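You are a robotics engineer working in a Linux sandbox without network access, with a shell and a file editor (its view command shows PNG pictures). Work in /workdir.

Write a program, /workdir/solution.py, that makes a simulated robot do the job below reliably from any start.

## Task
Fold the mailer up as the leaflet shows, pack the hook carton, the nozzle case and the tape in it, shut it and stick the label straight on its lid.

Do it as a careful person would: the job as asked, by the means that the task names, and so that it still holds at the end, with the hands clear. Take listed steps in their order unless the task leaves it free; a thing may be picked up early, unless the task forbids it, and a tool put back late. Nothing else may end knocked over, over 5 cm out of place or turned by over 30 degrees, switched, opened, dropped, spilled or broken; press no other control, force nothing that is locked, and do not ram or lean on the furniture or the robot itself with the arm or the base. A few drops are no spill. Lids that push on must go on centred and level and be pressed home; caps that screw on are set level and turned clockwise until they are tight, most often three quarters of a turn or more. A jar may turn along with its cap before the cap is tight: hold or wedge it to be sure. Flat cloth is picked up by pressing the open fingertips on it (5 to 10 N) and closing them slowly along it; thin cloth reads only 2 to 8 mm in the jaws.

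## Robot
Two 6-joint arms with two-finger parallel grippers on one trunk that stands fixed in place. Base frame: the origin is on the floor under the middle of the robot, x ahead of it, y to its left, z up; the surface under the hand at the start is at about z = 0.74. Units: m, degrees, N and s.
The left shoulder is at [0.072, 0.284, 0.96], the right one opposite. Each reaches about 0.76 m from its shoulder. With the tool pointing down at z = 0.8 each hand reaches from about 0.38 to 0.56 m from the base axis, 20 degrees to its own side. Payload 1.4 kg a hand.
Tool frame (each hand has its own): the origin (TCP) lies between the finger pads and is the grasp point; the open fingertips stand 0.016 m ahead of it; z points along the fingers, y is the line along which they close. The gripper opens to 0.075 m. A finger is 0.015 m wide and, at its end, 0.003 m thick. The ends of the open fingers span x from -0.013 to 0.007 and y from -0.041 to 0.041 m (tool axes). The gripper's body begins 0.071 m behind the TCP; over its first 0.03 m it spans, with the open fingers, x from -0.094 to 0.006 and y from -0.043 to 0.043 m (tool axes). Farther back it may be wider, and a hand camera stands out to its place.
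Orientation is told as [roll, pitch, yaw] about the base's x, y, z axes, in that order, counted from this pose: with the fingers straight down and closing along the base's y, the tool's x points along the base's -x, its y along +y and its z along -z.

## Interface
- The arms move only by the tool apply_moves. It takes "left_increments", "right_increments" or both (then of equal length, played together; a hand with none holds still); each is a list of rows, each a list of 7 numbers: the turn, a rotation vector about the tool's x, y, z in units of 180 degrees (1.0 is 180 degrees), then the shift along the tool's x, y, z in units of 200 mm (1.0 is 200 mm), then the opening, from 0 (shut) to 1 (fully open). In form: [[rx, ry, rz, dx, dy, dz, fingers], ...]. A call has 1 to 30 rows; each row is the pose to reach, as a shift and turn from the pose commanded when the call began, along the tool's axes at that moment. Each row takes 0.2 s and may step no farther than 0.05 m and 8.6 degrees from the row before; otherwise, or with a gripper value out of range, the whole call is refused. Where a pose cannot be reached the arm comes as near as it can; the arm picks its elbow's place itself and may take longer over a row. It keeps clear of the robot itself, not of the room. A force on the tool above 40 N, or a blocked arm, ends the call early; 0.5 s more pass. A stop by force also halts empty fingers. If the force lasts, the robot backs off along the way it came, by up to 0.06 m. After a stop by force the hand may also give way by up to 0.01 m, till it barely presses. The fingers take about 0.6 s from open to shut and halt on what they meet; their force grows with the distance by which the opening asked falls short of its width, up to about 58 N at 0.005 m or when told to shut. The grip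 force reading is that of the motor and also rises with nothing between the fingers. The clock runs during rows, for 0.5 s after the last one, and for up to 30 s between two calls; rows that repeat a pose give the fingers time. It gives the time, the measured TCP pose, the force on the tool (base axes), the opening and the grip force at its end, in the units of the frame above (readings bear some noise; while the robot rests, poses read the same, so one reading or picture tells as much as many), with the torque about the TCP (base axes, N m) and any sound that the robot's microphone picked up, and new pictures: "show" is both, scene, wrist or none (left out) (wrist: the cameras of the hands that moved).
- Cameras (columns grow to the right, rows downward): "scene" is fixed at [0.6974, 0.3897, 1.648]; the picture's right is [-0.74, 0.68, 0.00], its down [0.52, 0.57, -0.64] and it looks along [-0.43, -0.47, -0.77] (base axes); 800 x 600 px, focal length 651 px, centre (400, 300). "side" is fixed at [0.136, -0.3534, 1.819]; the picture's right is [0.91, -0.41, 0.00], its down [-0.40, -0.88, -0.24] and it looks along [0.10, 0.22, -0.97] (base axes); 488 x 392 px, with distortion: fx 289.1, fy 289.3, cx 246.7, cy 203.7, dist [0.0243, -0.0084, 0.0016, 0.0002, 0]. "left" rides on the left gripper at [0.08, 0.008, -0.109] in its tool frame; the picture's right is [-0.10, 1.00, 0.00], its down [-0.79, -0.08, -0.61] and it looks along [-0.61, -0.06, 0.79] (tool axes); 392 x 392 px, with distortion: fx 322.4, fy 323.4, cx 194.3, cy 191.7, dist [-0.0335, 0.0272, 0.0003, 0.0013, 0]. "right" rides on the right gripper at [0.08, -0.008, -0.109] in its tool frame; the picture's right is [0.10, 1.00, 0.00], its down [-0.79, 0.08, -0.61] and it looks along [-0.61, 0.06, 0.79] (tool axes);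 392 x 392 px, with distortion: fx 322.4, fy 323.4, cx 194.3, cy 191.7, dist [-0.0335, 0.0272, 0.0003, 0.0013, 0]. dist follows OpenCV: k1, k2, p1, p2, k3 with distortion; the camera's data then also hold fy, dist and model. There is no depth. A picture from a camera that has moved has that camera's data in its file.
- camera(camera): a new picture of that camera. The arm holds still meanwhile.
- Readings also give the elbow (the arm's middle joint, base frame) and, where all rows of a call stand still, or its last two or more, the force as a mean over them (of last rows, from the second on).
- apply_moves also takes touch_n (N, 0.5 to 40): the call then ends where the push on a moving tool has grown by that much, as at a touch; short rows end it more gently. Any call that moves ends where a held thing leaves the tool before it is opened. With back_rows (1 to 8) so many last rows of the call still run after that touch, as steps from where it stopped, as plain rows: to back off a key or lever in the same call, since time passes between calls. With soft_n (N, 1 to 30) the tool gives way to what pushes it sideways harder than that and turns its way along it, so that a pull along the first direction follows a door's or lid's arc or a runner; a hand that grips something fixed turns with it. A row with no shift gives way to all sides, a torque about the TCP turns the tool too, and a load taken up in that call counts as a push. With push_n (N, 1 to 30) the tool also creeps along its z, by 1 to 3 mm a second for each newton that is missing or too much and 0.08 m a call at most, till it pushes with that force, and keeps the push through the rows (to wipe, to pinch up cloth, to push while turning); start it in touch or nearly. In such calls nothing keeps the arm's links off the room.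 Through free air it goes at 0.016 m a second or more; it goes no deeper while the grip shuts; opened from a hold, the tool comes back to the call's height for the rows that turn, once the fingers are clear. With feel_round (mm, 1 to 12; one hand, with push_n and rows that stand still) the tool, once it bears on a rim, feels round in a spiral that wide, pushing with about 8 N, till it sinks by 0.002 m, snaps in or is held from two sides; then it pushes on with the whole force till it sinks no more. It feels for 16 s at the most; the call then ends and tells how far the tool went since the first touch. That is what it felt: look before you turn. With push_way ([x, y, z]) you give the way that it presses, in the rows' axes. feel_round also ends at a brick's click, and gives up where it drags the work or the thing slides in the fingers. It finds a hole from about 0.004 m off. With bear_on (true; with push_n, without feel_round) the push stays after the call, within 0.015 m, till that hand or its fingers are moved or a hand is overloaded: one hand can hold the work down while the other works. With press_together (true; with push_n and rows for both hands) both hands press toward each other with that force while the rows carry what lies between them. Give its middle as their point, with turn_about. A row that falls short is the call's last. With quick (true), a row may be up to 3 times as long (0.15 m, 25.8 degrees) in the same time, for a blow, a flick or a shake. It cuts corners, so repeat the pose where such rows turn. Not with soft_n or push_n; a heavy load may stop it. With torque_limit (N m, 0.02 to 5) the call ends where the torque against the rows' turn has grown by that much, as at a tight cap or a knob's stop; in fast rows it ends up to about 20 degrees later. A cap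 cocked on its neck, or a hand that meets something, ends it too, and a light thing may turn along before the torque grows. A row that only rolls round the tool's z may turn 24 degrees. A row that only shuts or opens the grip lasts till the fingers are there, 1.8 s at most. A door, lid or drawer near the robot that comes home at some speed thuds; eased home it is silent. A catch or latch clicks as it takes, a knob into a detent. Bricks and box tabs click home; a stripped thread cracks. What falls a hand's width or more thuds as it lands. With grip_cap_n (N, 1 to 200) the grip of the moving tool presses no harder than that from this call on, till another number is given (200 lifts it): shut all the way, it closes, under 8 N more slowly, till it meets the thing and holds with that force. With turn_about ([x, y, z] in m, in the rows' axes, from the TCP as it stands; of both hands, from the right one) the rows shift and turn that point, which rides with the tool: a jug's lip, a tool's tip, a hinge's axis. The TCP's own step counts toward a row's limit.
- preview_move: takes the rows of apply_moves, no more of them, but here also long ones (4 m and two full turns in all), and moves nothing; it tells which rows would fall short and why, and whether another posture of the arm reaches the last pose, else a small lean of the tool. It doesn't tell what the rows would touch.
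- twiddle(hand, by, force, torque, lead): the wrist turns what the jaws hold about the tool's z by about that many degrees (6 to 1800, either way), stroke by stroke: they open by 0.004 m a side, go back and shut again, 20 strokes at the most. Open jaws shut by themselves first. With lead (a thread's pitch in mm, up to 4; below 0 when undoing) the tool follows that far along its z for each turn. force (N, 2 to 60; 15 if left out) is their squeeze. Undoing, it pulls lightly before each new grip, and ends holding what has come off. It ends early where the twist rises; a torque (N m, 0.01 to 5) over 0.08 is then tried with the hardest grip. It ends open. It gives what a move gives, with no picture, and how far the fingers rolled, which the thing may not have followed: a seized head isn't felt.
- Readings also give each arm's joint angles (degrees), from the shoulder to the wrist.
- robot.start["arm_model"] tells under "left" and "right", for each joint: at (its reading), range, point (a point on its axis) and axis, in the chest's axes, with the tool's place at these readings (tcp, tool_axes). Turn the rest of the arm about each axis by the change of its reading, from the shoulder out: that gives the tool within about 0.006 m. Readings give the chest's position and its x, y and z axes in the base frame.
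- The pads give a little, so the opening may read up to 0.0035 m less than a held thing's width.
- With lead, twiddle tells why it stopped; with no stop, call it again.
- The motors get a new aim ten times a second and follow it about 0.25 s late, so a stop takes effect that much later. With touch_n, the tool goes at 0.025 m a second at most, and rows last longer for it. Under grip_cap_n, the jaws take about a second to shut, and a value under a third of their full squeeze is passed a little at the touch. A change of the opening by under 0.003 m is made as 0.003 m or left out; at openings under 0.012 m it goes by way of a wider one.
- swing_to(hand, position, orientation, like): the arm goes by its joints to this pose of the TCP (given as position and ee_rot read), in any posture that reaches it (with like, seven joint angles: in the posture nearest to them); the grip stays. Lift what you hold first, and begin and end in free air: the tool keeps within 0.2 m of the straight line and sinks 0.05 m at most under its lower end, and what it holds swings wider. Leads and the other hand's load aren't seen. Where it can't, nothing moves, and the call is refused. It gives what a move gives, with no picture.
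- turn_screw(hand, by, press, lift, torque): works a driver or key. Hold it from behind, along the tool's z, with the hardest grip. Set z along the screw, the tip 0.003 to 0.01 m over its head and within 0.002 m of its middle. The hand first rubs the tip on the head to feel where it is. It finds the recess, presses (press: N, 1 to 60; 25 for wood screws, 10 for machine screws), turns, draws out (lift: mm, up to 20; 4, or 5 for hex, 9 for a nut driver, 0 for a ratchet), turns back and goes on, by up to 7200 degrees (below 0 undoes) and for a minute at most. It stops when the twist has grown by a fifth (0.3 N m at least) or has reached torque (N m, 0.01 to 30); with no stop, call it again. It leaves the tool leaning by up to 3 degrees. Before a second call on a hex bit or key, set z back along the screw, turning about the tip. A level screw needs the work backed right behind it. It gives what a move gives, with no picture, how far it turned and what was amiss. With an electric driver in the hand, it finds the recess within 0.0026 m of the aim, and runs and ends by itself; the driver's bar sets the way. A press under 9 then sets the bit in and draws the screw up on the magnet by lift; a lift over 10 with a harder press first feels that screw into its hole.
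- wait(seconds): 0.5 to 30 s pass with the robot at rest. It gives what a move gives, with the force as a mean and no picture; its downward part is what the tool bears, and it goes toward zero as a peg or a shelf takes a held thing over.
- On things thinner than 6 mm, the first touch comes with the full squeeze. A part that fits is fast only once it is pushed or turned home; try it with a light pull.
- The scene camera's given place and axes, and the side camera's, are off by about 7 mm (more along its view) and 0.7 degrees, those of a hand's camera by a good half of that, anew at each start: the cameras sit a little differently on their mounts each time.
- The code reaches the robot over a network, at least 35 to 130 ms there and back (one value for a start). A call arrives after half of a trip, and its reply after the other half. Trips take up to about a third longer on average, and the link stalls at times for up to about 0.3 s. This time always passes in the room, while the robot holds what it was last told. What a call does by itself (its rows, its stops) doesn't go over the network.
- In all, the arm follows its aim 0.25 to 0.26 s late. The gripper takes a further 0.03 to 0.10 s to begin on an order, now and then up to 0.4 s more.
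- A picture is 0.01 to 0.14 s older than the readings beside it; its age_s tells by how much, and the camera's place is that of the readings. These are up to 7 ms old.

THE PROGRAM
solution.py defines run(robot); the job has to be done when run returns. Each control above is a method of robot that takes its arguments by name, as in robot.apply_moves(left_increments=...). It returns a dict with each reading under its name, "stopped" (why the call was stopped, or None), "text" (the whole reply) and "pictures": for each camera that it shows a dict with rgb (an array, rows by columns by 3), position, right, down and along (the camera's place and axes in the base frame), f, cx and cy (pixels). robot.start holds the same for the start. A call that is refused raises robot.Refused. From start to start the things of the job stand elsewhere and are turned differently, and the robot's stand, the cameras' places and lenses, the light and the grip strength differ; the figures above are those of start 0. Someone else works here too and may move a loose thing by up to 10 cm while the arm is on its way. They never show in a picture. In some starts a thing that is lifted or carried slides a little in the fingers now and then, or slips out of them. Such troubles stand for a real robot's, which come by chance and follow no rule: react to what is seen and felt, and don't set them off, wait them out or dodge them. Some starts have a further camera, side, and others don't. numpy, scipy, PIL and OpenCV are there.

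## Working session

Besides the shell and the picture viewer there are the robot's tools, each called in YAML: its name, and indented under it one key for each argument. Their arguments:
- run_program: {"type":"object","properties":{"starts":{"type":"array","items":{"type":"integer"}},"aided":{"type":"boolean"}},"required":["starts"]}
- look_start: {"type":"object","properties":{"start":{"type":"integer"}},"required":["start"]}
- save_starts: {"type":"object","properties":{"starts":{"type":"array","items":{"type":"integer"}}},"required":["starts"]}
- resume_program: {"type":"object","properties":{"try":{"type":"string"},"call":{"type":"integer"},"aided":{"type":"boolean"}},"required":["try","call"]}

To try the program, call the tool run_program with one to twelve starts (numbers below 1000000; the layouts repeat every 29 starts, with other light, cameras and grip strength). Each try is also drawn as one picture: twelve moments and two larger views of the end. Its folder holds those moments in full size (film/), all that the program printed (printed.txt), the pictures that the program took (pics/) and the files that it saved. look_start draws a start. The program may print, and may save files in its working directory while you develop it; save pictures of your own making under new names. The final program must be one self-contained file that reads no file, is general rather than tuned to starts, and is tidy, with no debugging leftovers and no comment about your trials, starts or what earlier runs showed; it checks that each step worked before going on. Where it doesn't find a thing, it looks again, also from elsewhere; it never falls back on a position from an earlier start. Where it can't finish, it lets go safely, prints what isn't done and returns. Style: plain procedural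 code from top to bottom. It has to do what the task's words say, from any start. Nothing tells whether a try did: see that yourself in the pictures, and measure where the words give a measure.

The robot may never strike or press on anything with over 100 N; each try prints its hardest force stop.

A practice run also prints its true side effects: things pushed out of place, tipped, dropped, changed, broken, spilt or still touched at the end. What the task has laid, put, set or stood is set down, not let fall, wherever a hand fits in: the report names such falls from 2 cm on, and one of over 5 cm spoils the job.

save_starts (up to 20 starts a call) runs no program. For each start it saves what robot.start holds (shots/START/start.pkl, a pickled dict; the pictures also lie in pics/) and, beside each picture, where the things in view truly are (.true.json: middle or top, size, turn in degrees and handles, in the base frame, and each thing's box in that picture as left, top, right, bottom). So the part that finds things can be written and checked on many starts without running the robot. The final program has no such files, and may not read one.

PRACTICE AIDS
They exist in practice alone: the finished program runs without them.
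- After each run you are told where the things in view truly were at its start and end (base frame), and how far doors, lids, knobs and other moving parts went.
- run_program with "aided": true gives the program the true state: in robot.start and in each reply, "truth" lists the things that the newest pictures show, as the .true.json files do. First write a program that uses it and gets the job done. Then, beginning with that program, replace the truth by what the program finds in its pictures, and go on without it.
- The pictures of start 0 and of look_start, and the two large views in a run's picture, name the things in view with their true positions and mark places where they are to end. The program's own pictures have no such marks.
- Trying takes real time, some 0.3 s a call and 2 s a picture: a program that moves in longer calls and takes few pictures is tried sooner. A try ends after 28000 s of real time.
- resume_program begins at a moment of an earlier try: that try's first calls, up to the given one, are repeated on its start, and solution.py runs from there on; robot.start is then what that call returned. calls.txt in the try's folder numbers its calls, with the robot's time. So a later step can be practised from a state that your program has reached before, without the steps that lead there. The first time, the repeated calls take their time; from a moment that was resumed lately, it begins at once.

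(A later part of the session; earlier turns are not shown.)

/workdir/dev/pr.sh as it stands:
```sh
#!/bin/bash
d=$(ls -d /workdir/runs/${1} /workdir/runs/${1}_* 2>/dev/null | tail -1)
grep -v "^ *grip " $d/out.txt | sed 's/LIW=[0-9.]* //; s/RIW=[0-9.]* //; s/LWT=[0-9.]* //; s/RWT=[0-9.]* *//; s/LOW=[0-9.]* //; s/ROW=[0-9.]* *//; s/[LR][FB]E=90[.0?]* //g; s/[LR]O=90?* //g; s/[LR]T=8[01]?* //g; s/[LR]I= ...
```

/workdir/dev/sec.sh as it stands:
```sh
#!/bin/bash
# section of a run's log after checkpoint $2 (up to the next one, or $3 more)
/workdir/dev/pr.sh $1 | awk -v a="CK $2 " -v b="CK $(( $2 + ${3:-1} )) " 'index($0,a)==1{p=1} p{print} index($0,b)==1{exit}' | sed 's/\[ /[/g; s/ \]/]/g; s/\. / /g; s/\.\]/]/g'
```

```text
truly, at the end (base frame, m): mailer middle [0.387, -0.083, 0.777], turned -30.0 degrees; hook carton middle [0.344, -0.038, 0.77], turned 56.0 degrees; nozzle case middle [0.585, -0.275, 0.752], turned -49.0 degrees; tape middle [0.53, -0.333, 0.752], turned 137.0 degrees; label middle [0.414, 0.471, 0.815], turned -95.0 degrees; mailer lid middle [0.422, 0.008, 0.864], turned to -1.9 degrees (shut 90.0, open 0.0); mailer tuck flap middle [0.427, 0.044, 0.937], turned to -0.4 degrees (shut 90.0, open 0.0); mailer left wall top middle [0.313, -0.013, 0.821], turned to 82.3 degrees (shut 90.0, open 0.0); mailer left lid wing middle [0.331, 0.06, 0.845], turned to -0.0 degrees (shut 90.0, open 0.0); mailer left inner wall middle [0.315, -0.027, 0.793], turned to 97.0 degrees (shut 90.0, open 0.0); mailer front wall middle [0.36, -0.113, 0.826], turned to 88.8 degrees (shut 90.0, open 0.0); mailer left outer wall middle [0.309, -0.024, 0.79], turned to 89.6 degrees (shut 90.0, open 0.0); mailer back wall middle [0.417, -0.028, 0.788], turned to 88.9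 degrees (shut 90.0, open 0.0); mailer right wall top middle [0.467, -0.101, 0.853], turned to 82.4 degrees (shut 90.0, open 0.0); mailer right lid wing middle [0.515, -0.039, 0.881], turned to -15.0 degrees (shut 90.0, open 0.0); mailer right inner wall middle [0.462, -0.112, 0.824], turned to 96.9 degrees (shut 90.0, open 0.0)
truly, parts that move: mailer left inner wall turns from 90 (shut) to 0 (open) degrees: 0 at the start, 0 to 111.1 on the way, 97 at the end; mailer left wall top turns from 90 (shut) to 0 (open) degrees: 0 at the start, 0 to 99.1 on the way, 82.3 at the end; mailer left front ear turns from 90 (shut) to 0 (open) degrees: -0 at the start, -0 to 142.2 on the way, 89.5 at the end; mailer left outer wall turns from 90 (shut) to 0 (open) degrees: -0 at the start, -0 to 91.9 on the way, 89.6 at the end; mailer left back ear turns from 90 (shut) to 0 (open) degrees: 0 at the start, 0 to 133.9 on the way, 89.5 at the end; mailer right inner wall turns from 90 (shut) to 0 (open) degrees: 0 at the start, 0 to 109.7 on the way, 96.9 at the end; mailer front wall turns from 90 (shut) to 0 (open) degrees: 0 at the start, -0.2 to 112.1 on the way, 88.8 at the end; mailer right wall top turns from 90 (shut) to 0 (open) degrees: 0 at the start, 0 to 99.1 on the way, 82.4 at the end
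1 212; 2 327; 3 416; FAILED the mailer is not seen as it should be

start 210: the program ran to its end; ended at 829 s after 666 calls; force stops 1, the hardest at 53 N; side effects: none; picture: runs/161_start210/film.png
truly, at the start (base frame, m): mailer middle [0.407, -0.069, 0.741], turned -59.0 degrees; hook carton middle [0.518, -0.391, 0.752], turned 102.0 degrees; mailer inside top [0.411, -0.067, 0.743], turned -59.0 degrees; nozzle case middle [0.597, -0.38, 0.752], turned 92.0 degrees; tape middle [0.676, -0.368, 0.752], turned -82.0 degrees; label middle [0.419, 0.359, 0.815], turned -86.0 degrees; mailer left wall top middle [0.323, 0.069, 0.741], turned to 0.0 degrees (shut 90.0, open 0.0); mailer left front ear middle [0.275, -0.016, 0.741], turned to -0.0 degrees (shut 90.0, open 0.0); mailer left inner wall middle [0.304, 0.099, 0.741], turned to 0.0 degrees (shut 90.0, open 0.0); mailer left outer wall middle [0.342, 0.039, 0.741], turned to -0.0 degrees (shut 90.0, open 0.0); mailer left back ear middle [0.421, 0.073, 0.741], turned to 0.0 degrees (shut 90.0, open 0.0); mailer front wall middle [0.334, -0.114, 0.741], turned to 0.0 degrees (shut 90.0, open 0.0); mailer back wall middle [0.481, -0.024, 0.741], turned to -0.0 degrees (shut 90.0, open 0.0); mailer right front ear middle [0.394, -0.21, 0.741], turned to -0.0 degrees (shut 90.0, open 0.0); mailer left lid wing middle [0.498, 0.111, 0.741], turned to 0.0 degrees (shut 90.0, open 0.0); mailer right outer wall middle [0.473, -0.176, 0.741], turned to -0.0 degrees (shut 90.0, open 0.0)
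truly, at the end (base frame, m): mailer middle [0.416, -0.037, 0.741], turned -109.0 degrees; label middle [0.419, 0.359, 0.815], turned -86.0 degrees; mailer right wall top middle [0.387, -0.122, 0.807], turned to 84.0 degrees (shut 90.0, open 0.0); mailer right lid wing middle [0.388, -0.114, 0.791], turned to 88.9 degrees (shut 90.0, open 0.0); mailer right outer wall middle [0.386, -0.125, 0.774], turned to 89.6 degrees (shut 90.0, open 0.0); mailer right inner wall middle [0.388, -0.119, 0.775], turned to 95.3 degrees (shut 90.0, open 0.0); mailer lid middle [0.418, -0.037, 0.815], turned to 80.3 degrees (shut 90.0, open 0.0); mailer tuck flap middle [0.369, -0.02, 0.794], turned to 97.7 degrees (shut 90.0, open 0.0); mailer front wall middle [0.365, -0.019, 0.774], turned to 89.4 degrees (shut 90.0, open 0.0); mailer back wall middle [0.467, -0.054, 0.774], turned to 90.3 degrees (shut 90.0, open 0.0); mailer left lid wing middle [0.441, 0.042, 0.791], turned to 88.9 degrees (shut 90.0, open 0.0); mailer left wall top middle [0.446, 0.049, 0.807], turned to 83.6 degrees (shut 90.0, open 0.0); mailer left outer wall middle [0.447, 0.052, 0.774], turned to 89.6 degrees (shut 90.0, open 0.0); label feeder middle [0.457, 0.362, 0.777], turned -86.0 degrees; order tray middle [0.598, -0.38, 0.746], turned 98.0 degrees
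truly, parts that move: mailer left wall top turns from 90 (shut) to 0 (open) degrees: 0 at the start, 0 to 98 on the way, 83.6 at the end; mailer left front ear turns from 90 (shut) to 0 (open) degrees: -0 at the start, -0 to 138.2 on the way, 89.5 at the end; mailer left inner wall turns from 90 (shut) to 0 (open) degrees: 0 at the start, 0 to 107.4 on the way, 95.7 at the end; mailer left outer wall turns from 90 (shut) to 0 (open) degrees: -0 at the start, -0 to 90.9 on the way, 89.6 at the end; mailer left back ear turns from 90 (shut) to 0 (open) degrees: 0 at the start, -1.1 to 135.3 on the way, 89.5 at the end; mailer front wall turns from 90 (shut) to 0 (open) degrees: 0 at the start, 0 to 114.6 on the way, 89.4 at the end; mailer back wall turns from 90 (shut) to 0 (open) degrees: -0 at the start, -0 to 139.7 on the way, 90.3 at the end; mailer right front ear turns from 90 (shut) to 0 (open) degrees: -0 at the start, -0 to 141.6 on the way, 89.5 at the end
1 233; 2 345; 3 431; 4 506; 5 614; FAILED the lid does not go home
```

```bash
cd /workdir && dev/sec.sh 161_start196 3 && echo ------ && dev/sec.sh 161_start210 3 3
```

```text
CK 3 call 416 t 564.0 wall 1010
search hook carton 0.86
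close look 0.89 [1 -4 0]
 spot error [1.1 -1] -1
gripped 48 False r tip [249.3 -242.3 11.2] lag [0.2 -0.6 0.2] rot [0.1 0.1 -0.2] F [0.2 -0.3 -0.7] op 47.7 
follow 0.99 [-0.1 -0.7 -0 0.2 0 -0.1]
down r tip [9.7 49 22.2] lag [1.2 0 4.2] rot [0.2 0 0.1] F [-1.8 -3.4 6.1] op 47.7 
wide search, share 0.15
wide search, share 0.18
wide search, share 0.16
seen_inside:2 c450 t603 (394 31 -1) moved 0 0 0 err [9.5 104.5 -64.5] tilt 1.3 sh 0.27 lid=2/-2
FAILED the mailer is not seen as it should be
------
CK 3 call 431 t 541.5 wall 993
search hook carton 0.83
close look 0.84 [1 -9 0]
 spot error [-1.7 -4.3] -2
gripped 32 False r tip [164.4 -360.8 8.4] lag [0.7 -0.7 -2.6] rot [-0.6 -0.4 0.1] F [-1.6 0.1 6.5] op 47.0 
follow 0.99 [-0.1 -0.9 -0 0.4 -0.2 0]
down r tip [2 47.9 13.7] lag [-4.6 -1.1 -4.3] rot [0.3 1.5 0.3] F [-0.9 -0.6 1.8] op 47.0 
seen_inside:2 c455 t573 (388 -19 -5) moved -0 -1 -0 err [-0.3 -0.1 0.2] tilt 0.1 sh 0.99 
packed hook carton 0.81 [6.2 48.6]
 items hook 4 46 11 y1 t0
search nozzle case 0.84
close look 0.90 [3 -4 0]
 spot error [2.3 -1.8] 3
gripped 32 True r tip [249 -344.6 8.4] lag [-1.4 -3.3 -2.6] rot [-0.4 0.5 -0.3] F [-5.4 0.5 7.9] op 61.7 
follow 0.99 [-0.2 -0.4 -0 0.3 -0.2 0]
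down r tip [-0.5 0.9 15.8] lag [-0.5 0.9 -2.2] rot [0.5 0.2 0.1] F [-3.7 -1.7 3.4] op 61.7 
seen_inside:2 c480 t603 (382 -27 -3) moved -5 -9 2 err [-1.2 -0.1 0.2] tilt 0.2 sh 0.97 
packed nozzle case 0.84 [4.1 -1.8]
 items hook 5 46 11 y1 t0 nozz 1 -5 11 y-1 t0
search tape 0.87
close look 0.81 [3 -4 0]
 spot error [4.4 -4.3] 82
gripped 36 False r tip [328 -330.5 9.6] lag [2.1 -2.2 -1.4] rot [-0.4 -0.4 -0.1] F [0.1 0 9.8] op 46.8 
follow 0.99 [0.1 -0.2 0 0.3 0 0.1]
down r tip [10.2 -53.1 15.4] lag [-1.6 -1.1 -2.6] rot [-0 0.5 -0.2] F [-0.3 -0.6 4.8] op 46.8 
seen_inside:2 c505 t635 (379 -33 -1) moved -3 -7 2 err [-1 0.1 -0.3] tilt 0.5 sh 0.98 front=93/89
packed tape 0.70 [0.9 -48]
 items hook 7 58 11 y-1 t0 nozz 3 14 11 y0 t0 tape -0 -48 11 y-75 t0
CK 4 call 506 t 638.7 wall 1117
crease_lid:1 c512 t643 (380 -33 -1) moved 0 0 0 err [-1 0.6 -0.2] tilt 0.1 sh 0.96 
lean l tip [-27.9 97.9 38] lag [38.9 -23 29.7] rot [-5.7 -9.7 1.5] F [0.4 -3 21.6] op 8.7 
crease_lid:5 c526 t659 (445 -32 -1) moved -5 3 -1 err [0.5 1.6 0.1] tilt 0.6 sh 0.93 
peak BW=87.4 FW=89.3 LFE=89.5 L=-39.8 RLW=-15.2 TF=132.9
 l tip [-24.7 94.8 38] lag [39.9 -22 29.7] rot [-5.4 -10 1.3] F [-1.6 -0.8 20.6] op 8.7 
 r tip [104.3 -48.3 141.4] lag [-3.3 1.7 11.8] rot [0.6 -4.9 1] F [1.2 -1.8 9.3] op 2.2 
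crease_lid:8 c540 t684 (445 -32 -2) moved 0 0 -0 err [-0.3 1.4 -0.1] tilt 0.8 sh 0.93 lid=-3/-6 flap=78/77
lean l tip [-20.4 94.8 40.2] lag [31.5 -19 22.8] rot [-4.3 -7.7 1] F [0.9 -0.5 16] op 8.7 
fold_wing:3 c550 t692 (405 7 -1) moved -0 2 -1 err [-1.3 1.4 0] tilt 0.6 sh 0.96 
fold_wing:7 c562 t711 (404 7 -2) moved -1 -0 -1 err [-1.5 1.3 -0.1] tilt 0.7 sh 0.96 lid=-4/-8 RW=50/49
squeezed FW=89.5 LFE=89.8 L=-6.5 RLW=158.9 
 r tip [56.3 -61.5 107.3] lag [0.2 -3.5 -8.2] rot [-0.9 0.4 -0.7] F [-2.5 -2.6 0.9] op 11.1 
fold_wing:10 c573 t727 (405 7 -1) moved 1 1 1 err [-1.1 1.1 0.1] tilt 0.4 sh 0.96 RW=87/86
lean r tip [-19.4 -81.4 37.6] lag [31.4 15.2 22.2] rot [3.6 -7.8 -1.2] F [-2.1 -0.6 24.3] op 8.7 
fold_wing:3 c591 t745 (408 -27 0) moved 3 13 0 err [-1.5 -1.1 0] tilt 2.3 sh 0.98 
fold_wing:7 c603 t764 (409 -27 1) moved 1 0 0 err [-1 -1 0.4] tilt 2.4 sh 0.97 LW=49/49
squeezed LLW=148.6 L=-7.7 RFE=89.5 RLW=85.7 
 l tip [56 60.6 110.6] lag [-0.5 2.6 -4.9] rot [1.2 1.1 0.1] F [-2.1 2.7 0.9] op 11.3 
fold_wing:10 c614 t780 (412 -29 -0) moved 3 -2 -1 err [-1.4 -0.6 0.3] tilt 2.9 sh 0.98 LW=82/80
CK 5 call 614 t 779.9 wall 1447
close:6 c629 t795 (426 -34 -19) moved 7 -3 -2 err [-0.5 0.6 0.3] tilt 0.6 sh 0.98 flap=76/77
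-6 100 BW=90.7 LLW=79.8 L=-5.4 RLW=85.7 TF=110.7
 r tip [49.2 -0.4 163.1] lag [-1.7 -0.4 -3.4] rot [0.7 1.3 0.1] F [0.2 0.8 3.4] op 53.1 
5 102 BW=90.7 FW=89.3 LLW=79.8 L=5.0 RLW=85.7 TF=111.8
 r tip [27.2 0.3 153] lag [-0.8 0.3 -3.7] rot [0.7 1.1 -0.1] F [1.1 -0.2 2.6] op 48.0 
8 115 BW=90.8 FW=89.3 LLW=79.8 L=8.0 RLW=85.7 TF=122.7
 r tip [23.3 0.9 143.2] lag [-0.6 0.9 -3.6] rot [0.6 1 0.1] F [-4.5 -3.8 1.2] op 41.2 
14 118 BW=90.8 FW=89.3 LLW=79.8 L=14.7 RLW=85.7 TF=127.5
 r tip [14.8 -0.1 141.4] lag [-1 -0.1 -6] rot [0.4 1.4 -0.1] F [2.6 4.6 -0.5] op 41.3 
27 118 BW=91.0 FW=89.3 LLW=81.8 L=21.1 RLW=85.7 TF=132.7
 r tip [2 0 137.2] lag [3.7 0 0.1] rot [0.4 -0.1 -0.6] F [1.3 -0.3 3.9] op 41.4 
40 118 BW=91.2 FW=89.3 LLW=87.6 L=36.6 RFE=89.5 RLW=87.7 TF=127.8
 r tip [-13.9 -0.4 121.4] lag [1.8 -0.4 -0.4] rot [0.3 0.3 -0.2] F [1.1 -1.2 3.2] op 41.3 
52 118 BW=91.2 FW=89.3 LLW=88.3 L=50.8 RFE=89.5 RLW=88.3 TF=122.7
 r tip [-21.3 -1.5 103.7] lag [2.1 -1.5 0.3] rot [-0 -0.2 -0.2] F [-1.5 -0.9 4.6] op 38.6 
63 118 BW=91.2 FW=89.4 LLW=88.5 L=63.4 RFE=89.5 RLW=88.5 TF=118.2
 r tip [-25.2 -1.1 89.2] lag [1.8 -1.1 0.3] rot [0.1 -0.7 -0.4] F [-0.3 0.1 3.7] op 37.0 
72 BW=91.2 FW=89.4 LLW=88.8 L=73.7 RFE=89.5 RLW=88.8 TF=102.1
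 r tip [-44.9 0.8 85.7] lag [3 0.8 -1.2] rot [0.3 -0.4 0.1] F [-0.8 -2.9 1.1] op 44.9 
home BW=90.4 FW=89.4 LLW=88.9 L=81.0 RFE=89.5 RLW=88.9 TF=97.2
 r tip [-44.9 -0.6 77.4] lag [8 -0.6 3.9] rot [-0.4 -2.1 -0.4] F [-3 -3.7 14.6] op 44.9 
close:9 c666 t829 (422 -35 -18) moved -4 -2 0 err [-0.1 -0.1 -0.2] tilt 0.2 sh 0.97 lid=80/80 flap=90/98
FAILED the lid does not go home
```

```bash
cd /workdir && cat src/g_pack.py src/h_lid.py
```

```text
# ---------------------------------------------------------------- packing

# Length and width of each thing, and how far to the right of the mailer's middle it goes (mm).
GOODS = {"hook carton": (75, 48, -49), "nozzle case": (62, 40, 0), "tape": (49, 49, 52)}
BESIDE = (-40, 215, 125)  # where the hand passes the standing lid on its way between tray and mailer
OPEN_MAILER = [([0, 0, 34], [57, 95, 34]), ([60, 0, 118], [9, 138, 52]), ([57, 0, 200], [6, 78, 32])]  # as blocks, mm
Grasp = namedtuple("Grasp", "p R lean by_ends width over")


def heading_of(place):
    return np.degrees(np.arctan2(place[1] + 0.3, place[0] - 0.06))


def grasp_leeway(grasp):
    """The least leeway that a grasp leaves to the robot, and on the way to and from it to the open mailer (mm)."""
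    poses, (origin, axes) = [(grasp.p, grasp.R), grasp.over], frame_of(S.pose)
    least = min(leeway("right", *pose) for pose in poses)
    for end in (park_pose("right"), at("right", BESIDE, leaning(0, grasp.lean))):
        poses += [tool_pose("right", q) for q in np.linspace(joints("right", *grasp.over), joints("right", *end[:2]), 8)[1:5]]
    gaps = [distances((p + HAND_PARTS @ R.T - origin) @ axes * 1000, OPEN_MAILER) for p, R in poses]
    return min(least, (np.array(gaps) - [70, 50, 50, 44]).min())


def choose_grasp(name, place):
    """A way to take a thing at this x, y and yaw by two sides, and the place from which the hand then sees it.

    The hand leans as it has to under the standing lid; the less it leans, the nearer to its end it takes the thing.
    Where need be it comes a little askew, and the jaws turn the thing straight. The last resort is an upright hand.
    """
    yaws = [heading_of(place) + k for k in (0, 20, -20, 40, -40, 65, -65, 90, -90)] if name == "tape" else [place[2], place[2] + 180]
    choices = []
    for skews, leans in (((0,), (32, 36, 40, 28, 24)), ((12, -12, 22, -22), (32, 40, 48, 24)),
                         ((0, 12, -12, 22, -22), (18, 12)), ((0, -12, 12), (0,))):
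        choices += [(yaw, skew, lean, False) for skew in skews for lean in leans for yaw in yaws]
        if name == "nozzle case" and skews == (0,):
            choices += [(yaw + 90, 0, lean, True) for lean in (32, 36, 40, 24, 16) for yaw in yaws]
    grasps = []
    for yaw, skew, lean, by_ends in choices:
        R, ahead = turn(Z, yaw + skew) @ stance(0, lean), min(2, 1.3 * lean - 39) - 0.4 * (GOODS[name][0] - 62)
        ahead = 4 if name == "tape" or by_ends or not lean else ahead
        tip = np.r_[place[:2], TABLE + 0.011] + ahead / 1000 * turn(Z, yaw)[:, 0]
        for sight in (turn(Z, yaw + skew) @ stance(0, angle) for angle in (lean, lean / 2, 0)):
            grasps.append(Grasp(tip - R @ TIP, R, lean, by_ends, GOODS[name][0 if by_ends else 1], (tip - 0.115 * sight[:, 2], sight)))
    return within_reach(((grasp_leeway(grasp), grasp) for grasp in grasps), name)


def holds(width):
    return abs(S.last["right_opening"] * 1000 - width + 1) < 6


def pick(name):
    """Find a thing, take it gently by two sides and lift it. Gives the grasp, or None if it was missed.

    A thing that only an upright hand reaches is just turned across the arm's way, for the next attempt.
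    """
    place = search(name)
    for _ in range(4):
        grasp = choose_grasp(name, place)
        travel({"right": (*grasp.over, JAW)})
        before, (score, place) = place, spot(look("right"), name, place, 0.13, 0.001)
        print("close look %.2f" % score, None if place is None else (place - before) * [1000, 1000, 1])  #dev
        if score < 0.35:
            park("right")
            place = search(name)
        elif np.linalg.norm((place - before)[:2]) < 0.015:
            break
    else:
        raise Failed("the %s is not seen well enough" % name)
    grasp = choose_grasp(name, place)
    judge(name, place)  #dev
    p, R, opening = grasp.p, grasp.R, min(JAW, grasp.width / 1000 + 0.027)
    travel({"right": (*grasp.over, JAW)})
    go("right", p + Z * 0.025, R, opening, step=0.025)
    go("right", p, R, step=0.008)
    go("right", p, R, 0, rest=6, grip_cap_n=12)
    rep("gripped %d %s" % (grasp.lean, grasp.by_ends), "right")  #dev
    if not grasp.lean:
        R = turn(Z, heading_of(place) - 55) @ DOWN
        go("right", p + Z * 0.002, R)
    elif holds(grasp.width):
        go("right", p + Z * 0.04, R, step=0.015)
        go("right", *grasp.over)
        return grasp if holds(grasp.width) else None
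    go("right", *aim("right"), opening, rest=2)
    go("right", p + Z * 0.1, R)
    return None


def set_down(u, v, axes, opening):
    """Lower the held thing the last bit, let go and take the hand out.

    The fingertips stay level with the neighbours' tops; lower down they would shove those under the lid's wing.
    """
    trace("right", [((u, v, 18), axes)], step=0.005)
    rep("down", "right")  #dev
    trace("right", [((u, v, 18), axes, opening)], rest=2)
    trace("right", [((u, v, 32), axes, opening)], step=0.008)
    trace("right", [((u - 3, v * 0.7, 60), axes, opening), ((u - 15, v * 0.6, 115), axes, opening)])


def follow_mailer():
    """Have the left hand measure the mailer anew, unless the fixed cameras show that it is still in its place."""
    state, share = fit_mailer([look(name) for name in S.fixed], last_state(), np.r_[10, 10, 0.7, 1, 1, 4, np.ones(len(HINGES))])
    print("follow %.2f" % share, (state - last_state())[:6])  #dev
    if share < 0.7 or np.abs(state - last_state())[:6].max() > 6:
        locate("left")
        park("left")


def put_in(name, grasp):
    """Take the held thing to its place in the mailer; beside a wall the hand leans away from it. False if it is lost."""
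    length, _, v = GOODS[name]
    axes = stance(-90, 0, grasp.lean) if grasp.by_ends else leaning(-v / 4.7, grasp.lean)
    u = 0 if grasp.by_ends else min(46 - length / 2, 1.3 * grasp.lean - 35)
    travel({"right": at("right", BESIDE, axes)})
    follow_mailer()
    trace("right", [((u - 15, v * 0.6, 110), axes)])
    if not holds(grasp.width):
        return False
    trace("right", [((u, v * 0.7, 60), axes), ((u, v, 28), axes)], step=0.015)
    held = holds(grasp.width)
    set_down(u, v, axes, grasp.width + 4)
    return held


def put_right(name, u, v, yaw):
    """Take a thing that has dropped into the mailer by its sides again, and move it to its place."""
    _, width, goal = GOODS[name]
    tip, slope = np.clip(u, -7, 10), np.tan(np.radians(yaw))
    v, opening = v + (tip - u) * slope, min(75, width * np.hypot(1, slope) + 16 * abs(slope) + 12)
    v = np.clip(v, opening / 2 - 80, 80 - opening / 2)
    axes = leaning(-v / 4.7, 32)
    travel({"right": at("right", (tip - 12, v * 0.6, 115), axes, opening)})
    trace("right", [((tip, v * 0.7, 60), axes, opening), ((tip, v, 36), axes, opening)], step=0.015)
    trace("right", [((tip, v, 15), axes, opening)], step=0.005)
    rep("beside", "right")  #dev
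    if tip_height("right") < 21:
        trace("right", [((tip, v, 13), axes)], rest=6, grip_cap_n=12)
    rep("regripped", "right")  #dev
    if holds(width):
        end, upright = min(tip + 7 - u, 16), leaning(-goal / 4.7, 32)
        trace("right", [((tip, v, 20), axes), ((end, goal, 24), upright)], step=0.01)
        return set_down(end, goal, upright, width + 5)
    trace("right", [((tip, v, 15), axes, opening)], rest=2)
    trace("right", [((tip, v, 36), axes, opening), ((tip, v * 0.7, 60), axes, opening), ((tip - 12, v * 0.6, 115), axes, opening)])


def seen_inside(name):
    """A thing's u, v (mm) and yaw in the mailer, mirrored as for the right hand; None if it is not in it."""
    views = locate("right", viewpoint="above")
    score, place = max((spot(view, name, S.pose, 0.11, 0.002) for view in views.values()), key=lambda found: found[0])
    print("packed", name, "%.2f" % score, None if place is None else local(np.r_[place[:2], TABLE])[:2])  #dev
    show_items()  #dev
    if score < 0.2:
        return None
    u, v = (place - S.pose)[:2] @ turn(Z, S.pose[2])[:2, :2] * [1000, -1000]
    yaw = 0 if name == "tape" else (S.pose[2] - place[2] + 90) % 180 - 90
    return (u, v, yaw) if abs(u) < 38 and abs(v) < 70 else None


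def in_the_way(name, u, v, yaw):
    """Whether a thing would hinder the flap, a wing or the next thing, and lies so that it can be taken again."""
    length, _, goal = GOODS[name]
    return abs(yaw) < 40 and (u - length / 2 < -45 or abs(v) > 57 or name != "tape" and abs(v - goal) > 11)


def pack_thing(name):
    """Tells whether it got in."""
    grasp = pick(name)
    if not grasp:
        return False
    brought = put_in(name, grasp)
    place = seen_inside(name)
    for _ in range(2):
        if place and in_the_way(name, *place):
            put_right(name, *place)
            place = seen_inside(name)
    return brought or place is not None


def pack():
    for name in GOODS:
        for _ in range(5):
            packed = pack_thing(name)
            park("right")
            if packed:
                break
        else:
            raise Failed("the %s does not get into the mailer" % name)


# ---------------------------------------------------------------- the lid

LID = 67.5  # height of the shut lid, mm
SHUT = {"back": 90.5, "lid": 90, "flap": 89, "left wing": 89, "right wing": 89}


def on_lid(lid, flap, u, v):
    """Point on the outer face of the lid or its flap, from its place on the flat blank."""
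    R, p = placings({"back": 90, "lid": lid, "flap": flap})["lid" if u < 223 else "flap"]
    return R @ [u, v, 0] + p


def lid_lean():
    """How far the lid has come from upright toward shut."""
    return S.folds["back"] + S.folds["lid"] - 90


def take_side(hand):
    """Pinch a finished side wall from above."""
    axes = leaning(0, 48)
    travel({hand: at(hand, (-32, 135, 110), leaning(15, 30), 26)})
    trace(hand, [((-26, 90, 84), leaning(0, 44), 26)])
    trace(hand, [((-14, 90, 48), axes, 26)], step=0.015)
    trace(hand, [((-14, 90, 48), axes, 0)], rest=3, grip_cap_n=200)
    if not pinches_card(hand):
        raise Failed("the %s side wall is not caught" % hand)


def leave_side(hand):
    let_go(hand, 26, 0)
    trace(hand, [((-26, 90, 82), leaning(0, 44), 26), ((-32, 135, 110), leaning(15, 30), 26)], step=0.025)


def crease_flap():
    """Pinch the flap and fold it right over, so that it springs back to about square.

    The lid is tipped back meanwhile, as the hand cannot point upward.
    """
    def stop(lid, flap, opening=0, back=0):
        point, axes, _ = grip("flap", {"back": 90, "lid": lid, "flap": flap}, (254, 50), 35)
        return point - back * axes[:, 2], axes @ turn(Z, 180), opening

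    lid, flap = lid_lean(), S.folds["flap"]
    travel({"right": at("right", *stop(lid, flap, 45, 60))})
    trace("right", [stop(lid, flap, 45)], step=0.02)
    trace("right", [stop(lid, flap)], rest=3, grip_cap_n=200)
    trace("right", [stop(-15, 30), stop(-30, 70), stop(-44, 110), stop(-53, 135), stop(-54, 140)], swing=5)
    peek("peak", "scene", *HANDS)  #dev
    pause(4)
    trace("right", [stop(-44, 115), stop(-25, 90), stop(0, 80)], swing=5)
    trace("right", [stop(0, 80, 24)], rest=2)
    trace("right", [stop(-4, 80, 24, 55)])


def crease_wing(hand):
    """Pinch a wing and fold it square; it springs half way back."""
    def stop(bend, opening, back=0):
        point, axes, _ = grip("left wing", {"back": 90, "lid": lid, "left wing": bend}, (176, 120), 22)
        return point - back * axes[:, 2], axes, opening

    lid, first = lid_lean(), max(S.folds[hand + " wing"], -8) + 2
    travel({hand: at(hand, *stop(first + 3, 56, 50))})
    trace(hand, [stop(first, 56)], step=0.02)
    trace(hand, [stop(first, 0)], rest=3, grip_cap_n=200)
    trace(hand, [stop(bend, 0) for bend in np.linspace(first, 96, 8)], rest=6)
    trace(hand, [stop(72, 0), stop(52, 0)])
    trace(hand, [stop(52, 24)], rest=2)
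    trace(hand, [stop(52, 24, 45)])


def flatten_wing(hand, gap):
    """Push a creased wing in with one finger and squeeze it toward the lid, so that it springs back to square."""
    def stop(v, opening, off=1):
        return R @ [168, v, -off] + p, axes, opening, 1

    folds = {"back": 90, "lid": lid_lean()}
    R, p = placings(folds)["lid"]
    axes = grip("left wing", folds, (176, 120), 22)[1]
    travel({hand: at(hand, *stop(158, 34, -55))})
    trace(hand, [stop(142, 34, 9)])
    trace(hand, [stop(84, 34, 9), stop(68, 32, 4), stop(59, 28)], step=0.012)
    trace(hand, [stop(58, gap)], rest=6)
    peek("squeezed", "scene", hand)  #dev
    trace(hand, [stop(60, 30), stop(74, 36, 4), stop(125, 36, 7)], step=0.015)


def fold_wing(hand):
    """Fold a wing till it stays about square; a wing that stands out would catch on the side wall."""
    wing = hand + " wing"
    locate(hand, viewpoint="front")
    for gap in (11, 11, 9.5, 8):
        if S.folds[wing] < 35:
            crease_wing(hand)
            locate(hand, worked={wing: 50}, viewpoint="front")
        if S.folds[wing] >= 35:
            flatten_wing(hand, gap)
            locate(hand, worked={wing: 83}, viewpoint="front")
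        if S.folds[wing] > 79.5:
            return
    raise Failed("the %s does not stay in" % wing)


def crease_lid():
    locate("left")
    take_side("left")
    shift_mailer("left", (0.45, free_y("box", [(0.45, 0)], -0.09, 0.01), 0))
    lean_on("left", 20)
    locate("right", viewpoint="front")
    for _ in range(2):
        crease_flap()
        locate("right", worked={"flap": 76, "lid": -5}, viewpoint="front")
        if S.folds["flap"] > 55:
            break
    else:
        raise Failed("the flap does not stay folded")
    shift_mailer("left", (0.405, free_y("box", [(0.405, 0)], 0.005, 0.05), 0))
    lean_on("left")
    fold_wing("right")
    take_side("right")
    leave_side("left")
    shift_mailer("right", (0.405, free_y("wings", [(0.405, 0)], -0.15, 0.03), 0))
    lean_on("right")
    fold_wing("left")


def astride(lid, flap, ahead, along=42, slack=0):
    """Stop with the near fingertip on the flap, so far from its crease, and the far finger on the lid."""
    axes = stance(-90, ahead, 0) @ turn(Y, -np.interp(lid + flap, [70, 150], [35, 15]))
    front, ridge = on_lid(lid, flap, 223 + along, 0), on_lid(lid, 0, 222.9, 0)
    down = on_lid(lid, 0, 221.9, 0) - ridge
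    back = ridge + down * ((front - ridge) @ axes[:, 2]) / (down @ axes[:, 2]) * (ahead < lid)
    return front, axes, (back - front) @ axes[:, 1] + slack, -1


def on_ridge(lid, u, ahead, opening, down=0):
    """Stop with the far finger's tip on the lid."""
    return on_lid(lid, 0, u, 0) - [0, 0, down], stance(-90, ahead, 0) @ turn(Y, -15), opening, 1


def shut_lid(hand):
    """Hold the flap folded under between the jaws, swing the lid down, let the flap out and press the lid home.

    Tells whether the fingers got down to the box's rim.
    """
    first = lid_lean()
    least = np.clip(first, 0, 46)
    point, *rest = astride(first, np.clip(S.folds["flap"], 70, 82), least, slack=10)
    travel({hand: at(hand, point + [0, 110, 15], stance(-90, least, 42), *rest[1:])})
    trace(hand, [(point + [0, 0, 12], *rest)], step=0.02)
    for lid, flap, ahead, *more in ((first, 94 - min(first, 0), -4, 42, 10), (5, 102, -6, 42, 4), (8, 115, -3), (14, 118, 20),
                                    (27, 118, 34), (40, 118, 44), (52, 118, 46), (63, 118, 46, 38)):
        trace(hand, [astride(max(lid, first), flap, max(ahead, least - 6), *more)], step=0.008, swing=5)
        peek("%d %d" % (lid, flap), "scene", hand)  #dev
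    trace(hand, [on_ridge(68, 203, 30, 45, 2)], step=0.008, swing=5)
    trace(hand, [on_ridge(72, 203, 12, 45, 2)], step=0.008, swing=5)
    peek("72", "scene", hand)  #dev
    trace(hand, [on_ridge(90, 203, 5, 45, 4)], step=0.004)
    bear_down(13, hand, most=6)
    pause(2)
    peek("home", "scene", hand)  #dev
    home = tip_height(hand) < LID
    trace(hand, [on_ridge(90, 203, 5, 45, -12)], step=0.004)
    trace(hand, [on_ridge(90, 203, 5, 45, -110)], step=0.015)
    return home


def close():
    """A lid whose flap missed the box springs half open again."""
    park("left")
    shift_mailer("right", (0.42, np.clip(S.pose[1], -0.08, -0.02), -17))
    leave_side("right")
    for _ in range(3):
        locate("right", worked={"flap": 76}, viewpoint="front")
        home = shut_lid("right")
        S.folds.update(SHUT)
        locate("right", worked={"lid": 90})
        if lid_lean() > 70:
            break
    if not home or lid_lean() <= 70:
        raise Failed("the lid does not go home")
    S.folds.update(SHUT)
    S.locked.update(SHUT)
```

```bash
cd /workdir && cat src/a_base.py src/c_frame.py
```

```text
"""Fold a roll-end mailer, pack three things in it, shut it and label it.

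Lengths are in metres unless a name or comment says mm; angles are in degrees.
The mailer's frame has its origin on the table under the middle of the base panel,
u toward the lid, v to the left and z up.
"""
import re
from collections import namedtuple
from types import SimpleNamespace

import cv2
import numpy as np
from scipy.ndimage import map_coordinates
from scipy.optimize import least_squares
from scipy.spatial.transform import Rotation

HANDS = ("left", "right")
SIGN = {"left": 1, "right": -1}
TABLE = 0.74
JAW = 0.075
STIFFNESS = 4.5  # of an arm against an upward push at its stiffest, N per mm
JOINT_STIFFNESS = np.array([250, 350, 170, 15, 14, 11])  # N m per radian
X, Y, Z = np.eye(3)
DOWN = np.diag([-1.0, 1.0, -1.0])
TIP = np.array([0.0, 0.0, 0.016])
LIMITS = np.array([[-148, 173], [-88, 118], [25, 175], [-88, 88], [2, 178], [-118, 118]], float)
UPPER_ARM, FOREARM, WRIST_LINK = 0.264, (0.245, 0.06), 0.074
WRIST = np.array([-0.044, 0.0, -0.1663])
HAND_PARTS = np.array([[-0.044, 0, -0.09], [-0.044, 0, -0.16], [-0.044, 0, -0.2], [0.07, 0, -0.12]])  # gripper, camera
TRUNK = [([0, 0, 820], [150, 432, 30]), ([60, 300, 920], [50, 50, 80])]  # middles and half sizes, mm

S = SimpleNamespace()


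class Failed(Exception):
    """A step that did not work and cannot be made good."""


# ---------------------------------------------------------------- geometry

def turn(axis, degrees):
    """Rotation matrix about a unit axis."""
    return cv2.Rodrigues(np.asarray(axis, float) * np.radians(degrees))[0]


def turn_of(R):
    """Rotation vector of a matrix, in degrees."""
    return Rotation.from_matrix(R).as_rotvec(degrees=True)


def unit(v):
    return np.asarray(v, float) / np.linalg.norm(v)


def from_angles(angles):
    return Rotation.from_euler("xyz", angles, degrees=True).as_matrix() @ DOWN


# ---------------------------------------------------------------- arms

def joints(hand, p, R):
    """Joint angles for a tool pose; beyond the arm's length, those of the stretched arm."""
    s = SIGN[hand]
    wrist = p + R @ WRIST - [0.06, 0.3 * s, 0.96]
    heading = np.arctan2(wrist[1], wrist[0])
    out = np.array([np.cos(heading), np.sin(heading), 0.0])
    across = np.array([-out[1], out[0], 0.0])
    pitch = np.arctan2(R[:, 2] @ out, R[2, 2]) % (2 * np.pi)
    link = np.sin(pitch) * out + np.cos(pitch) * Z
    hinge = np.cos(pitch) * -out + np.sin(pitch) * Z
    end = wrist - WRIST_LINK * link
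    r, h, fore = end @ out - 0.02, end[2], np.hypot(*FOREARM)
    cosine = (r * r + h * h - UPPER_ARM ** 2 - fore ** 2) / (2 * UPPER_ARM * fore)
    bend = np.arccos(np.clip(cosine, -1, 1))
    shoulder = np.arctan2(r, h) - np.arctan2(fore * np.sin(bend), UPPER_ARM + fore * np.cos(bend))
    elbow = bend + np.arctan2(FOREARM[1], FOREARM[0])
    lean = np.pi / 2 + s * np.arcsin(np.clip(R[:, 2] @ across, -1, 1))
    roll = s * np.arctan2(-R[:, 1] @ hinge, -R[:, 0] @ hinge)
    return np.degrees([-s * heading, shoulder, elbow, pitch - shoulder - elbow, lean, roll])


def arm_chain(hand, q):
    """Points along the arm from its shoulder to its wrist at these joint angles, and the tool's axes."""
    s = SIGN[hand]
    R = turn(Z, -s * q[0])
    chain = [np.array([0.06, 0.3 * s, 0.96]) + 0.02 * R[:, 0]]
    for angle, bulge, link in zip(q[1:4], (0, FOREARM[1], 0.055), (UPPER_ARM * Z, FOREARM[0] * Z - FOREARM[1] * X, WRIST_LINK * Z)):
        R = R @ turn(Y, angle)
        chain += [chain[-1] + R @ [-bulge, 0, 0.06], chain[-1] + R @ link]
    return chain, R @ turn(X, -s * (q[4] - 90)) @ turn(Z, -s * q[5])


def tool_pose(hand, q):
    chain, R = arm_chain(hand, q)
    return chain[-1] - R @ WRIST, R


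def room(hand, p, R):
    """Degrees left to the nearest joint limit at this pose."""
    q = joints(hand, p, R)
    return min((q - LIMITS[:, 0]).min(), (LIMITS[:, 1] - q).min())


def distances(points, blocks):
    """From each point to the nearest of some blocks, which are given by their middles and half sizes."""
    return np.min([np.linalg.norm(np.maximum(np.abs(points - middle) - half, 0), axis=1) for middle, half in blocks], 0)


def leeway(hand, p, R):
    """Spare mm between the gripper or its camera and the robot's platform and shoulders; joint limits count likewise."""
    gaps = distances((p + HAND_PARTS @ R.T) * [1000, 1000 * SIGN[hand], 1000], TRUNK)
    return min(4 * (room(hand, *read_pose(hand, p, R)) - 3), (gaps - [68, 68, 68, 50]).min())


def within_reach(choices, what):
    """Of (leeway, result) pairs, the first result that has leeway, or else the one that lacks least."""
    best = (-12, None)
    for least, result in choices:
        if least > 0:
            return result
        best = max(best, (least, result), key=lambda choice: choice[0])
    if best[1] is None:
        raise Failed("the %s is out of reach" % what)
    return best[1]


def true_pose(hand, p, R, errors=None):
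    """Where the tool really is when the motors read this pose.

    The errors are six joint offsets, a shift of the arm's foot (mm) and the sag of two joints.
    """
    e = S.errors[hand] if errors is None else errors
    q = joints(hand, p, R)
    beyond = p - tool_pose(hand, q)[0] if q[2] < LIMITS[2, 0] else 0
    q = q + e[:6]
    q[2] += e[9] * np.sin(np.radians(q[1] + q[2]))
    q[3] += e[10] * np.sin(np.radians(q[1] + q[2] + q[3]))
    p, R = tool_pose(hand, q)
    return p + beyond + e[6:9] / 1000, R


def read_pose(hand, p, R):
    """The pose to command so that the tool really gets to this one."""
    aim_p, aim_R = p, R
    for _ in range(3):
        got_p, got_R = true_pose(hand, aim_p, aim_R)
        aim_p, aim_R = aim_p + p - got_p, R @ got_R.T @ aim_R
    return aim_p, Rotation.from_matrix(aim_R).as_matrix()


def reading(hand):
    return np.array(S.last[hand + "_position"]), from_angles(S.last[hand + "_ee_rot"])


def where(hand):
    """The true pose of the TCP now."""
    return true_pose(hand, *reading(hand))


def aim(hand):
    """The true pose that the hand was last sent to."""
    return true_pose(hand, *S.command[hand])


def rows_between(ways, step, swing):
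    """Cut each hand's list of (place, axes, opening) into equally many short rows; low over the table they are shorter."""
    rows = {hand: [] for hand in ways}
    now = {hand: aim(hand) for hand in ways}
    for index in range(max(len(way) for way in ways.values())):
        goal = {hand: way[min(index, len(way) - 1)] for hand, way in ways.items()}
        shift = {hand: goal[hand][0] - now[hand][0] for hand in ways}
        spin = {hand: turn_of(goal[hand][1] @ now[hand][1].T) for hand in ways}
        stride = min(step, 0.02) if min(goal[hand][0][2] for hand in ways) < TABLE + 0.1 else step
        count = max(max(np.linalg.norm(shift[h]) / stride, np.linalg.norm(spin[h]) / swing) for h in ways)
        count = max(1, int(np.ceil(count - 0.01)))
        for hand in ways:
            for part in np.arange(1, count + 1) / count:
                pose = now[hand][0] + part * shift[hand], turn(spin[hand], part) @ now[hand][1]
                rows[hand].append((*read_pose(hand, *pose), goal[hand][2]))
            now[hand] = goal[hand][:2]
    return rows


def send(rows, **options):
    """One call of up to 30 rows. Tells why it stopped early, if it did."""
    increments = {}
    for hand in rows:
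        p0, R0 = S.command[hand]
        increments[hand + "_increments"] = [
            [*(turn_of(R0.T @ R) / 180), *(R0.T @ (p - p0) / 0.2), float(np.clip(opening / JAW, 0, 1))]
            for p, R, opening in rows[hand]]
    S.last = S.robot.apply_moves(**increments, **options)
    S.heard += re.findall(r"click|thud", S.last["text"])
    stopped = S.last["stopped"]
    shorts = re.findall(r"(left|right) hand out of reach.*?\(row (\d+):.*?short by ([\d.]+) m", S.last["text"])
    for hand in rows:
        p, R, S.opening[hand] = rows[hand][int(shorts[0][1]) - 1 if shorts else -1]
        S.command[hand] = reading(hand) if stopped else (p, R)
    # A row that falls short ends the call; the command then lies so much nearer to where the hand is.
    for hand, _, missing in shorts:
        (p, R), (read_p, read_R) = S.command[hand], reading(hand)
        part = min(1, (float(missing) + 0.002) / (np.linalg.norm(read_p - p) + 1e-6))
        S.command[hand] = p + part * (read_p - p), turn(turn_of(read_R @ R.T), part) @ R
    if stopped:
        # A stop also takes the load off the idle hand, which may be holding the mailer down.
        for hand in set(HANDS) - set(rows):
            before, S.command[hand] = aim(hand), reading(hand)
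            if np.linalg.norm(before[0] - aim(hand)[0]) > 0.004 and "left the tool" in stopped:
                send(rows_between({hand: [(*before, S.opening[hand])]}, 0.01, 5))
    return stopped or shorts and "out of reach"


def move(ways, step=0.035, swing=7.5, rest=0, **options):
    """Take one or both hands through their waypoints; False if they stopped or fell short.

    Whatever slips off the fingers ends a call; the move then goes on.
    """
    rows = rows_between(ways, step, swing)
    rows = {hand: way + way[-1:] * rest for hand, way in rows.items()}
    while all(rows.values()):
        S.stopped = send({hand: way[:30] for hand, way in rows.items()}, **options)
        slipped = re.search(r"row (\d+).*left the tool", S.stopped or "")
        if slipped:
            ahead = {hand: way[int(slipped[1]) - 1:] for hand, way in rows.items()}
            rows = rows_between({hand: [(*true_pose(hand, p, R), opening) for p, R, opening in way]
                                 for hand, way in ahead.items()}, step, swing)
        elif S.stopped:
            return False
        else:
            rows = {hand: way[30:] for hand, way in rows.items()}
    return True


def go(hand, p, R, opening=None, **options):
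    return move({hand: [(p, R, S.opening[hand] if opening is None else opening)]}, **options)


def travel(goals, **options):
    """Take hands through free air to their waypoints by turning each joint evenly."""
    unpark(*goals)
    ways = {}
    for hand, (p, R, opening) in goals.items():
        between = np.linspace(joints(hand, *aim(hand)), joints(hand, p, R), 5)[1:-1]
        ways[hand] = [(*tool_pose(hand, q), opening) for q in between] + [(p, R, opening)]
    return move(ways, step=0.045, **options)


def park_pose(hand, aside=0):
    """Where a hand waits, with its arm turned outward by so many degrees."""
    s = SIGN[hand]
    spin = turn(Z, s * aside)
    return [0.06, 0.3 * s, 0.97] + spin @ [0.23, 0.08 * s, 0], spin @ DOWN, S.opening[hand]


def park(*hands):
    """Lift hands well over the table, and then turn their arms out of the fixed cameras' view."""
    busy = set(hands) - S.parked
    if busy:
        travel({hand: park_pose(hand) for hand in busy})
    hiding = {hand for hand in busy if S.aside[hand]}
    if hiding:
        travel({hand: park_pose(hand, S.aside[hand]) for hand in hiding})
        S.parked |= hiding


def unpark(*hands):
    needed = S.parked & set(hands)
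    if needed:
        S.parked -= needed
        travel({hand: park_pose(hand) for hand in needed})


def begin(robot):
    S.robot, S.last, S.heard = robot, robot.start, []
    S.command = {hand: reading(hand) for hand in HANDS}
    S.opening = {hand: S.last[hand + "_opening"] for hand in HANDS}
    S.errors = {hand: np.zeros(17) for hand in HANDS}
    S.fixed = {name: camera_of(picture) for name, picture in robot.start["pictures"].items() if name not in HANDS}
    S.play = {name: (2, 0.5) if name in HANDS else (12, 1.2) for name in robot.start["pictures"]}
    S.folds, S.locked, S.parked, S.mount = dict.fromkeys(HINGES, 0.0), set(), set(), {}
    for hand in HANDS:
        camera, (p, R) = camera_of(robot.start["pictures"][hand]), reading(hand)
        S.mount[hand] = camera._replace(p=R.T @ (camera.p - p), R=R.T @ camera.R)




# ---------------------------------------------------------------- poses in the mailer's frame

def stance(yaw=0.0, ahead=0.0, out=0.0):
    """Axes of the left tool in the mailer's frame.

    From pointing down with the camera toward the robot, it is turned about the vertical (90 puts the camera
    inward), leans outward and then points so far ahead.
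    """
    return turn(Y, -ahead) @ turn(X, -out) @ turn(Z, yaw) @ DOWN


def at(hand, point, axes, opening=0.0, finger=0, pose=None):
    """Waypoint that puts the fingertips (or with finger 1 or -1, that one's pad) at a point.

    Point and opening are in mm, in the frame of the mailer or of the given pose. All is told as for the left hand
    and mirrored for the right.
    """
    origin, frame = frame_of(S.pose if pose is None else pose)
    mirror = np.diag([1, SIGN[hand], 1])
    p = (np.array(point) - finger * opening / 2 * axes[:, 1]) / 1000 - axes @ TIP
    return origin + frame @ mirror @ p, frame @ mirror @ axes @ mirror, opening / 1000


def trace(hand, way, pose=None, **options):
    """Take the fingertips along waypoints, each given as for at()."""
    return move({hand: [at(hand, *stop, pose=pose) for stop in way]}, **options)


def polar(angle, along, above=0.0):
    """Level distance from a crease and height of a point on a panel that is folded up by this angle."""
    c, s = np.cos(np.radians(angle)), np.sin(np.radians(angle))
    return along * c - above * s, 1.5 + along * s + above * c


def lag(hand):
    """How far the fingertips are held back from where they were sent (mm, told as for the left hand)."""
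    (p, R), (aim_p, aim_R) = where(hand), aim(hand)
    return frame_of(S.pose)[1].T @ (p + R @ TIP - aim_p - aim_R @ TIP) * 1000 * [1, SIGN[hand], 1]


def tip_height(hand):
    p, R = where(hand)
    return ((p + R @ TIP)[2] - TABLE) * 1000


def bear_down(force, *hands, most=14):
    """Lower or raise the hands, in so many steps at most, till each presses down with about that force."""
    for _ in range(most):
        missing = {hand: force - S.last[hand + "_ft_force"][2] for hand in hands}
        if max(map(abs, missing.values())) < 2.5:
            break
        if min(map(tip_height, hands)) < -15:
            raise Failed("there is no table under the hand")
        move({hand: [(aim(hand)[0] - Z * missing[hand] / STIFFNESS / 1000, aim(hand)[1], S.opening[hand])]
              for hand in hands}, step=0.005)


def lean_on(hand, force=16):
    """Press what the hand holds straight down on the table, by loading each joint with its share of the force."""
    q, missing = joints(hand, *reading(hand)), Z * force
    slopes = np.array([tool_pose(hand, q + 0.01 * e)[0] - tool_pose(hand, q)[0] for e in np.eye(6)]) / np.radians(0.01)
    for _ in range(3):
        q = q - np.degrees(slopes @ missing / JOINT_STIFFNESS)
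        reached = go(hand, *true_pose(hand, *tool_pose(hand, q)), step=0.01, swing=3)
        missing = Z * (force - S.last[hand + "_ft_force"][2]) * 0.7
        if missing[2] < 2.5 or not reached:
            break
    rep("lean", hand)  #dev


def hold(hand, u, v, axes):
    """Pin the card to the table with the fingertips."""
    travel({hand: at(hand, (u, v, 70), axes)})
    trace(hand, [((u, v, 14), axes)])
    trace(hand, [((u, v, 3), axes)], step=0.006)
    bear_down(13, hand)


def feel_table(hand, stop):
    """Press a fingertip on the table at this stop, and tell how far over the stop the table is felt (mm)."""
    point, *rest = stop
    trace(hand, [(np.add(point, [0, 0, 12]), *rest)])
    trace(hand, [stop], step=0.005)
    start = tip_height(hand) - lag(hand)[2]
    bear_down(13, hand)
    return tip_height(hand) - start


def lift_edge(hand, u, v, length, top=48, opening=55):
    """Pry a flat side panel off the table: one pad pushes on its cut edge and takes it up briskly by friction.

    While the edge is on the pad it holds the fingers back, which tells that it came along.
    """
    def pad(out, z):
        return (u, v + out, z), stance(0, 3, 8), opening, 1

    trace(hand, [pad(10, 50)])
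    for push in (14, 17, 11, 20):
        floor = feel_table(hand, pad(10, 0))
        trace(hand, [pad(9, floor - 0.5), pad(-push, floor - 0.5)], step=0.005)
        arc = [polar(angle, length) for angle in np.linspace(0, top, 4)[1:]]
        trace(hand, [pad(out - length - push, floor + z - 2.5) for out, z in arc], step=0.02)
        held = lag(hand)[1] > 6.5
        print("lift: floor %.1f held %.1f" % (floor, lag(hand)[1]))  #dev
        trace(hand, [pad(12, 45)])
        if held:
            return
    raise Failed("a panel does not come off the table")


def pause(seconds):
    S.last = S.robot.wait(seconds=seconds)
```

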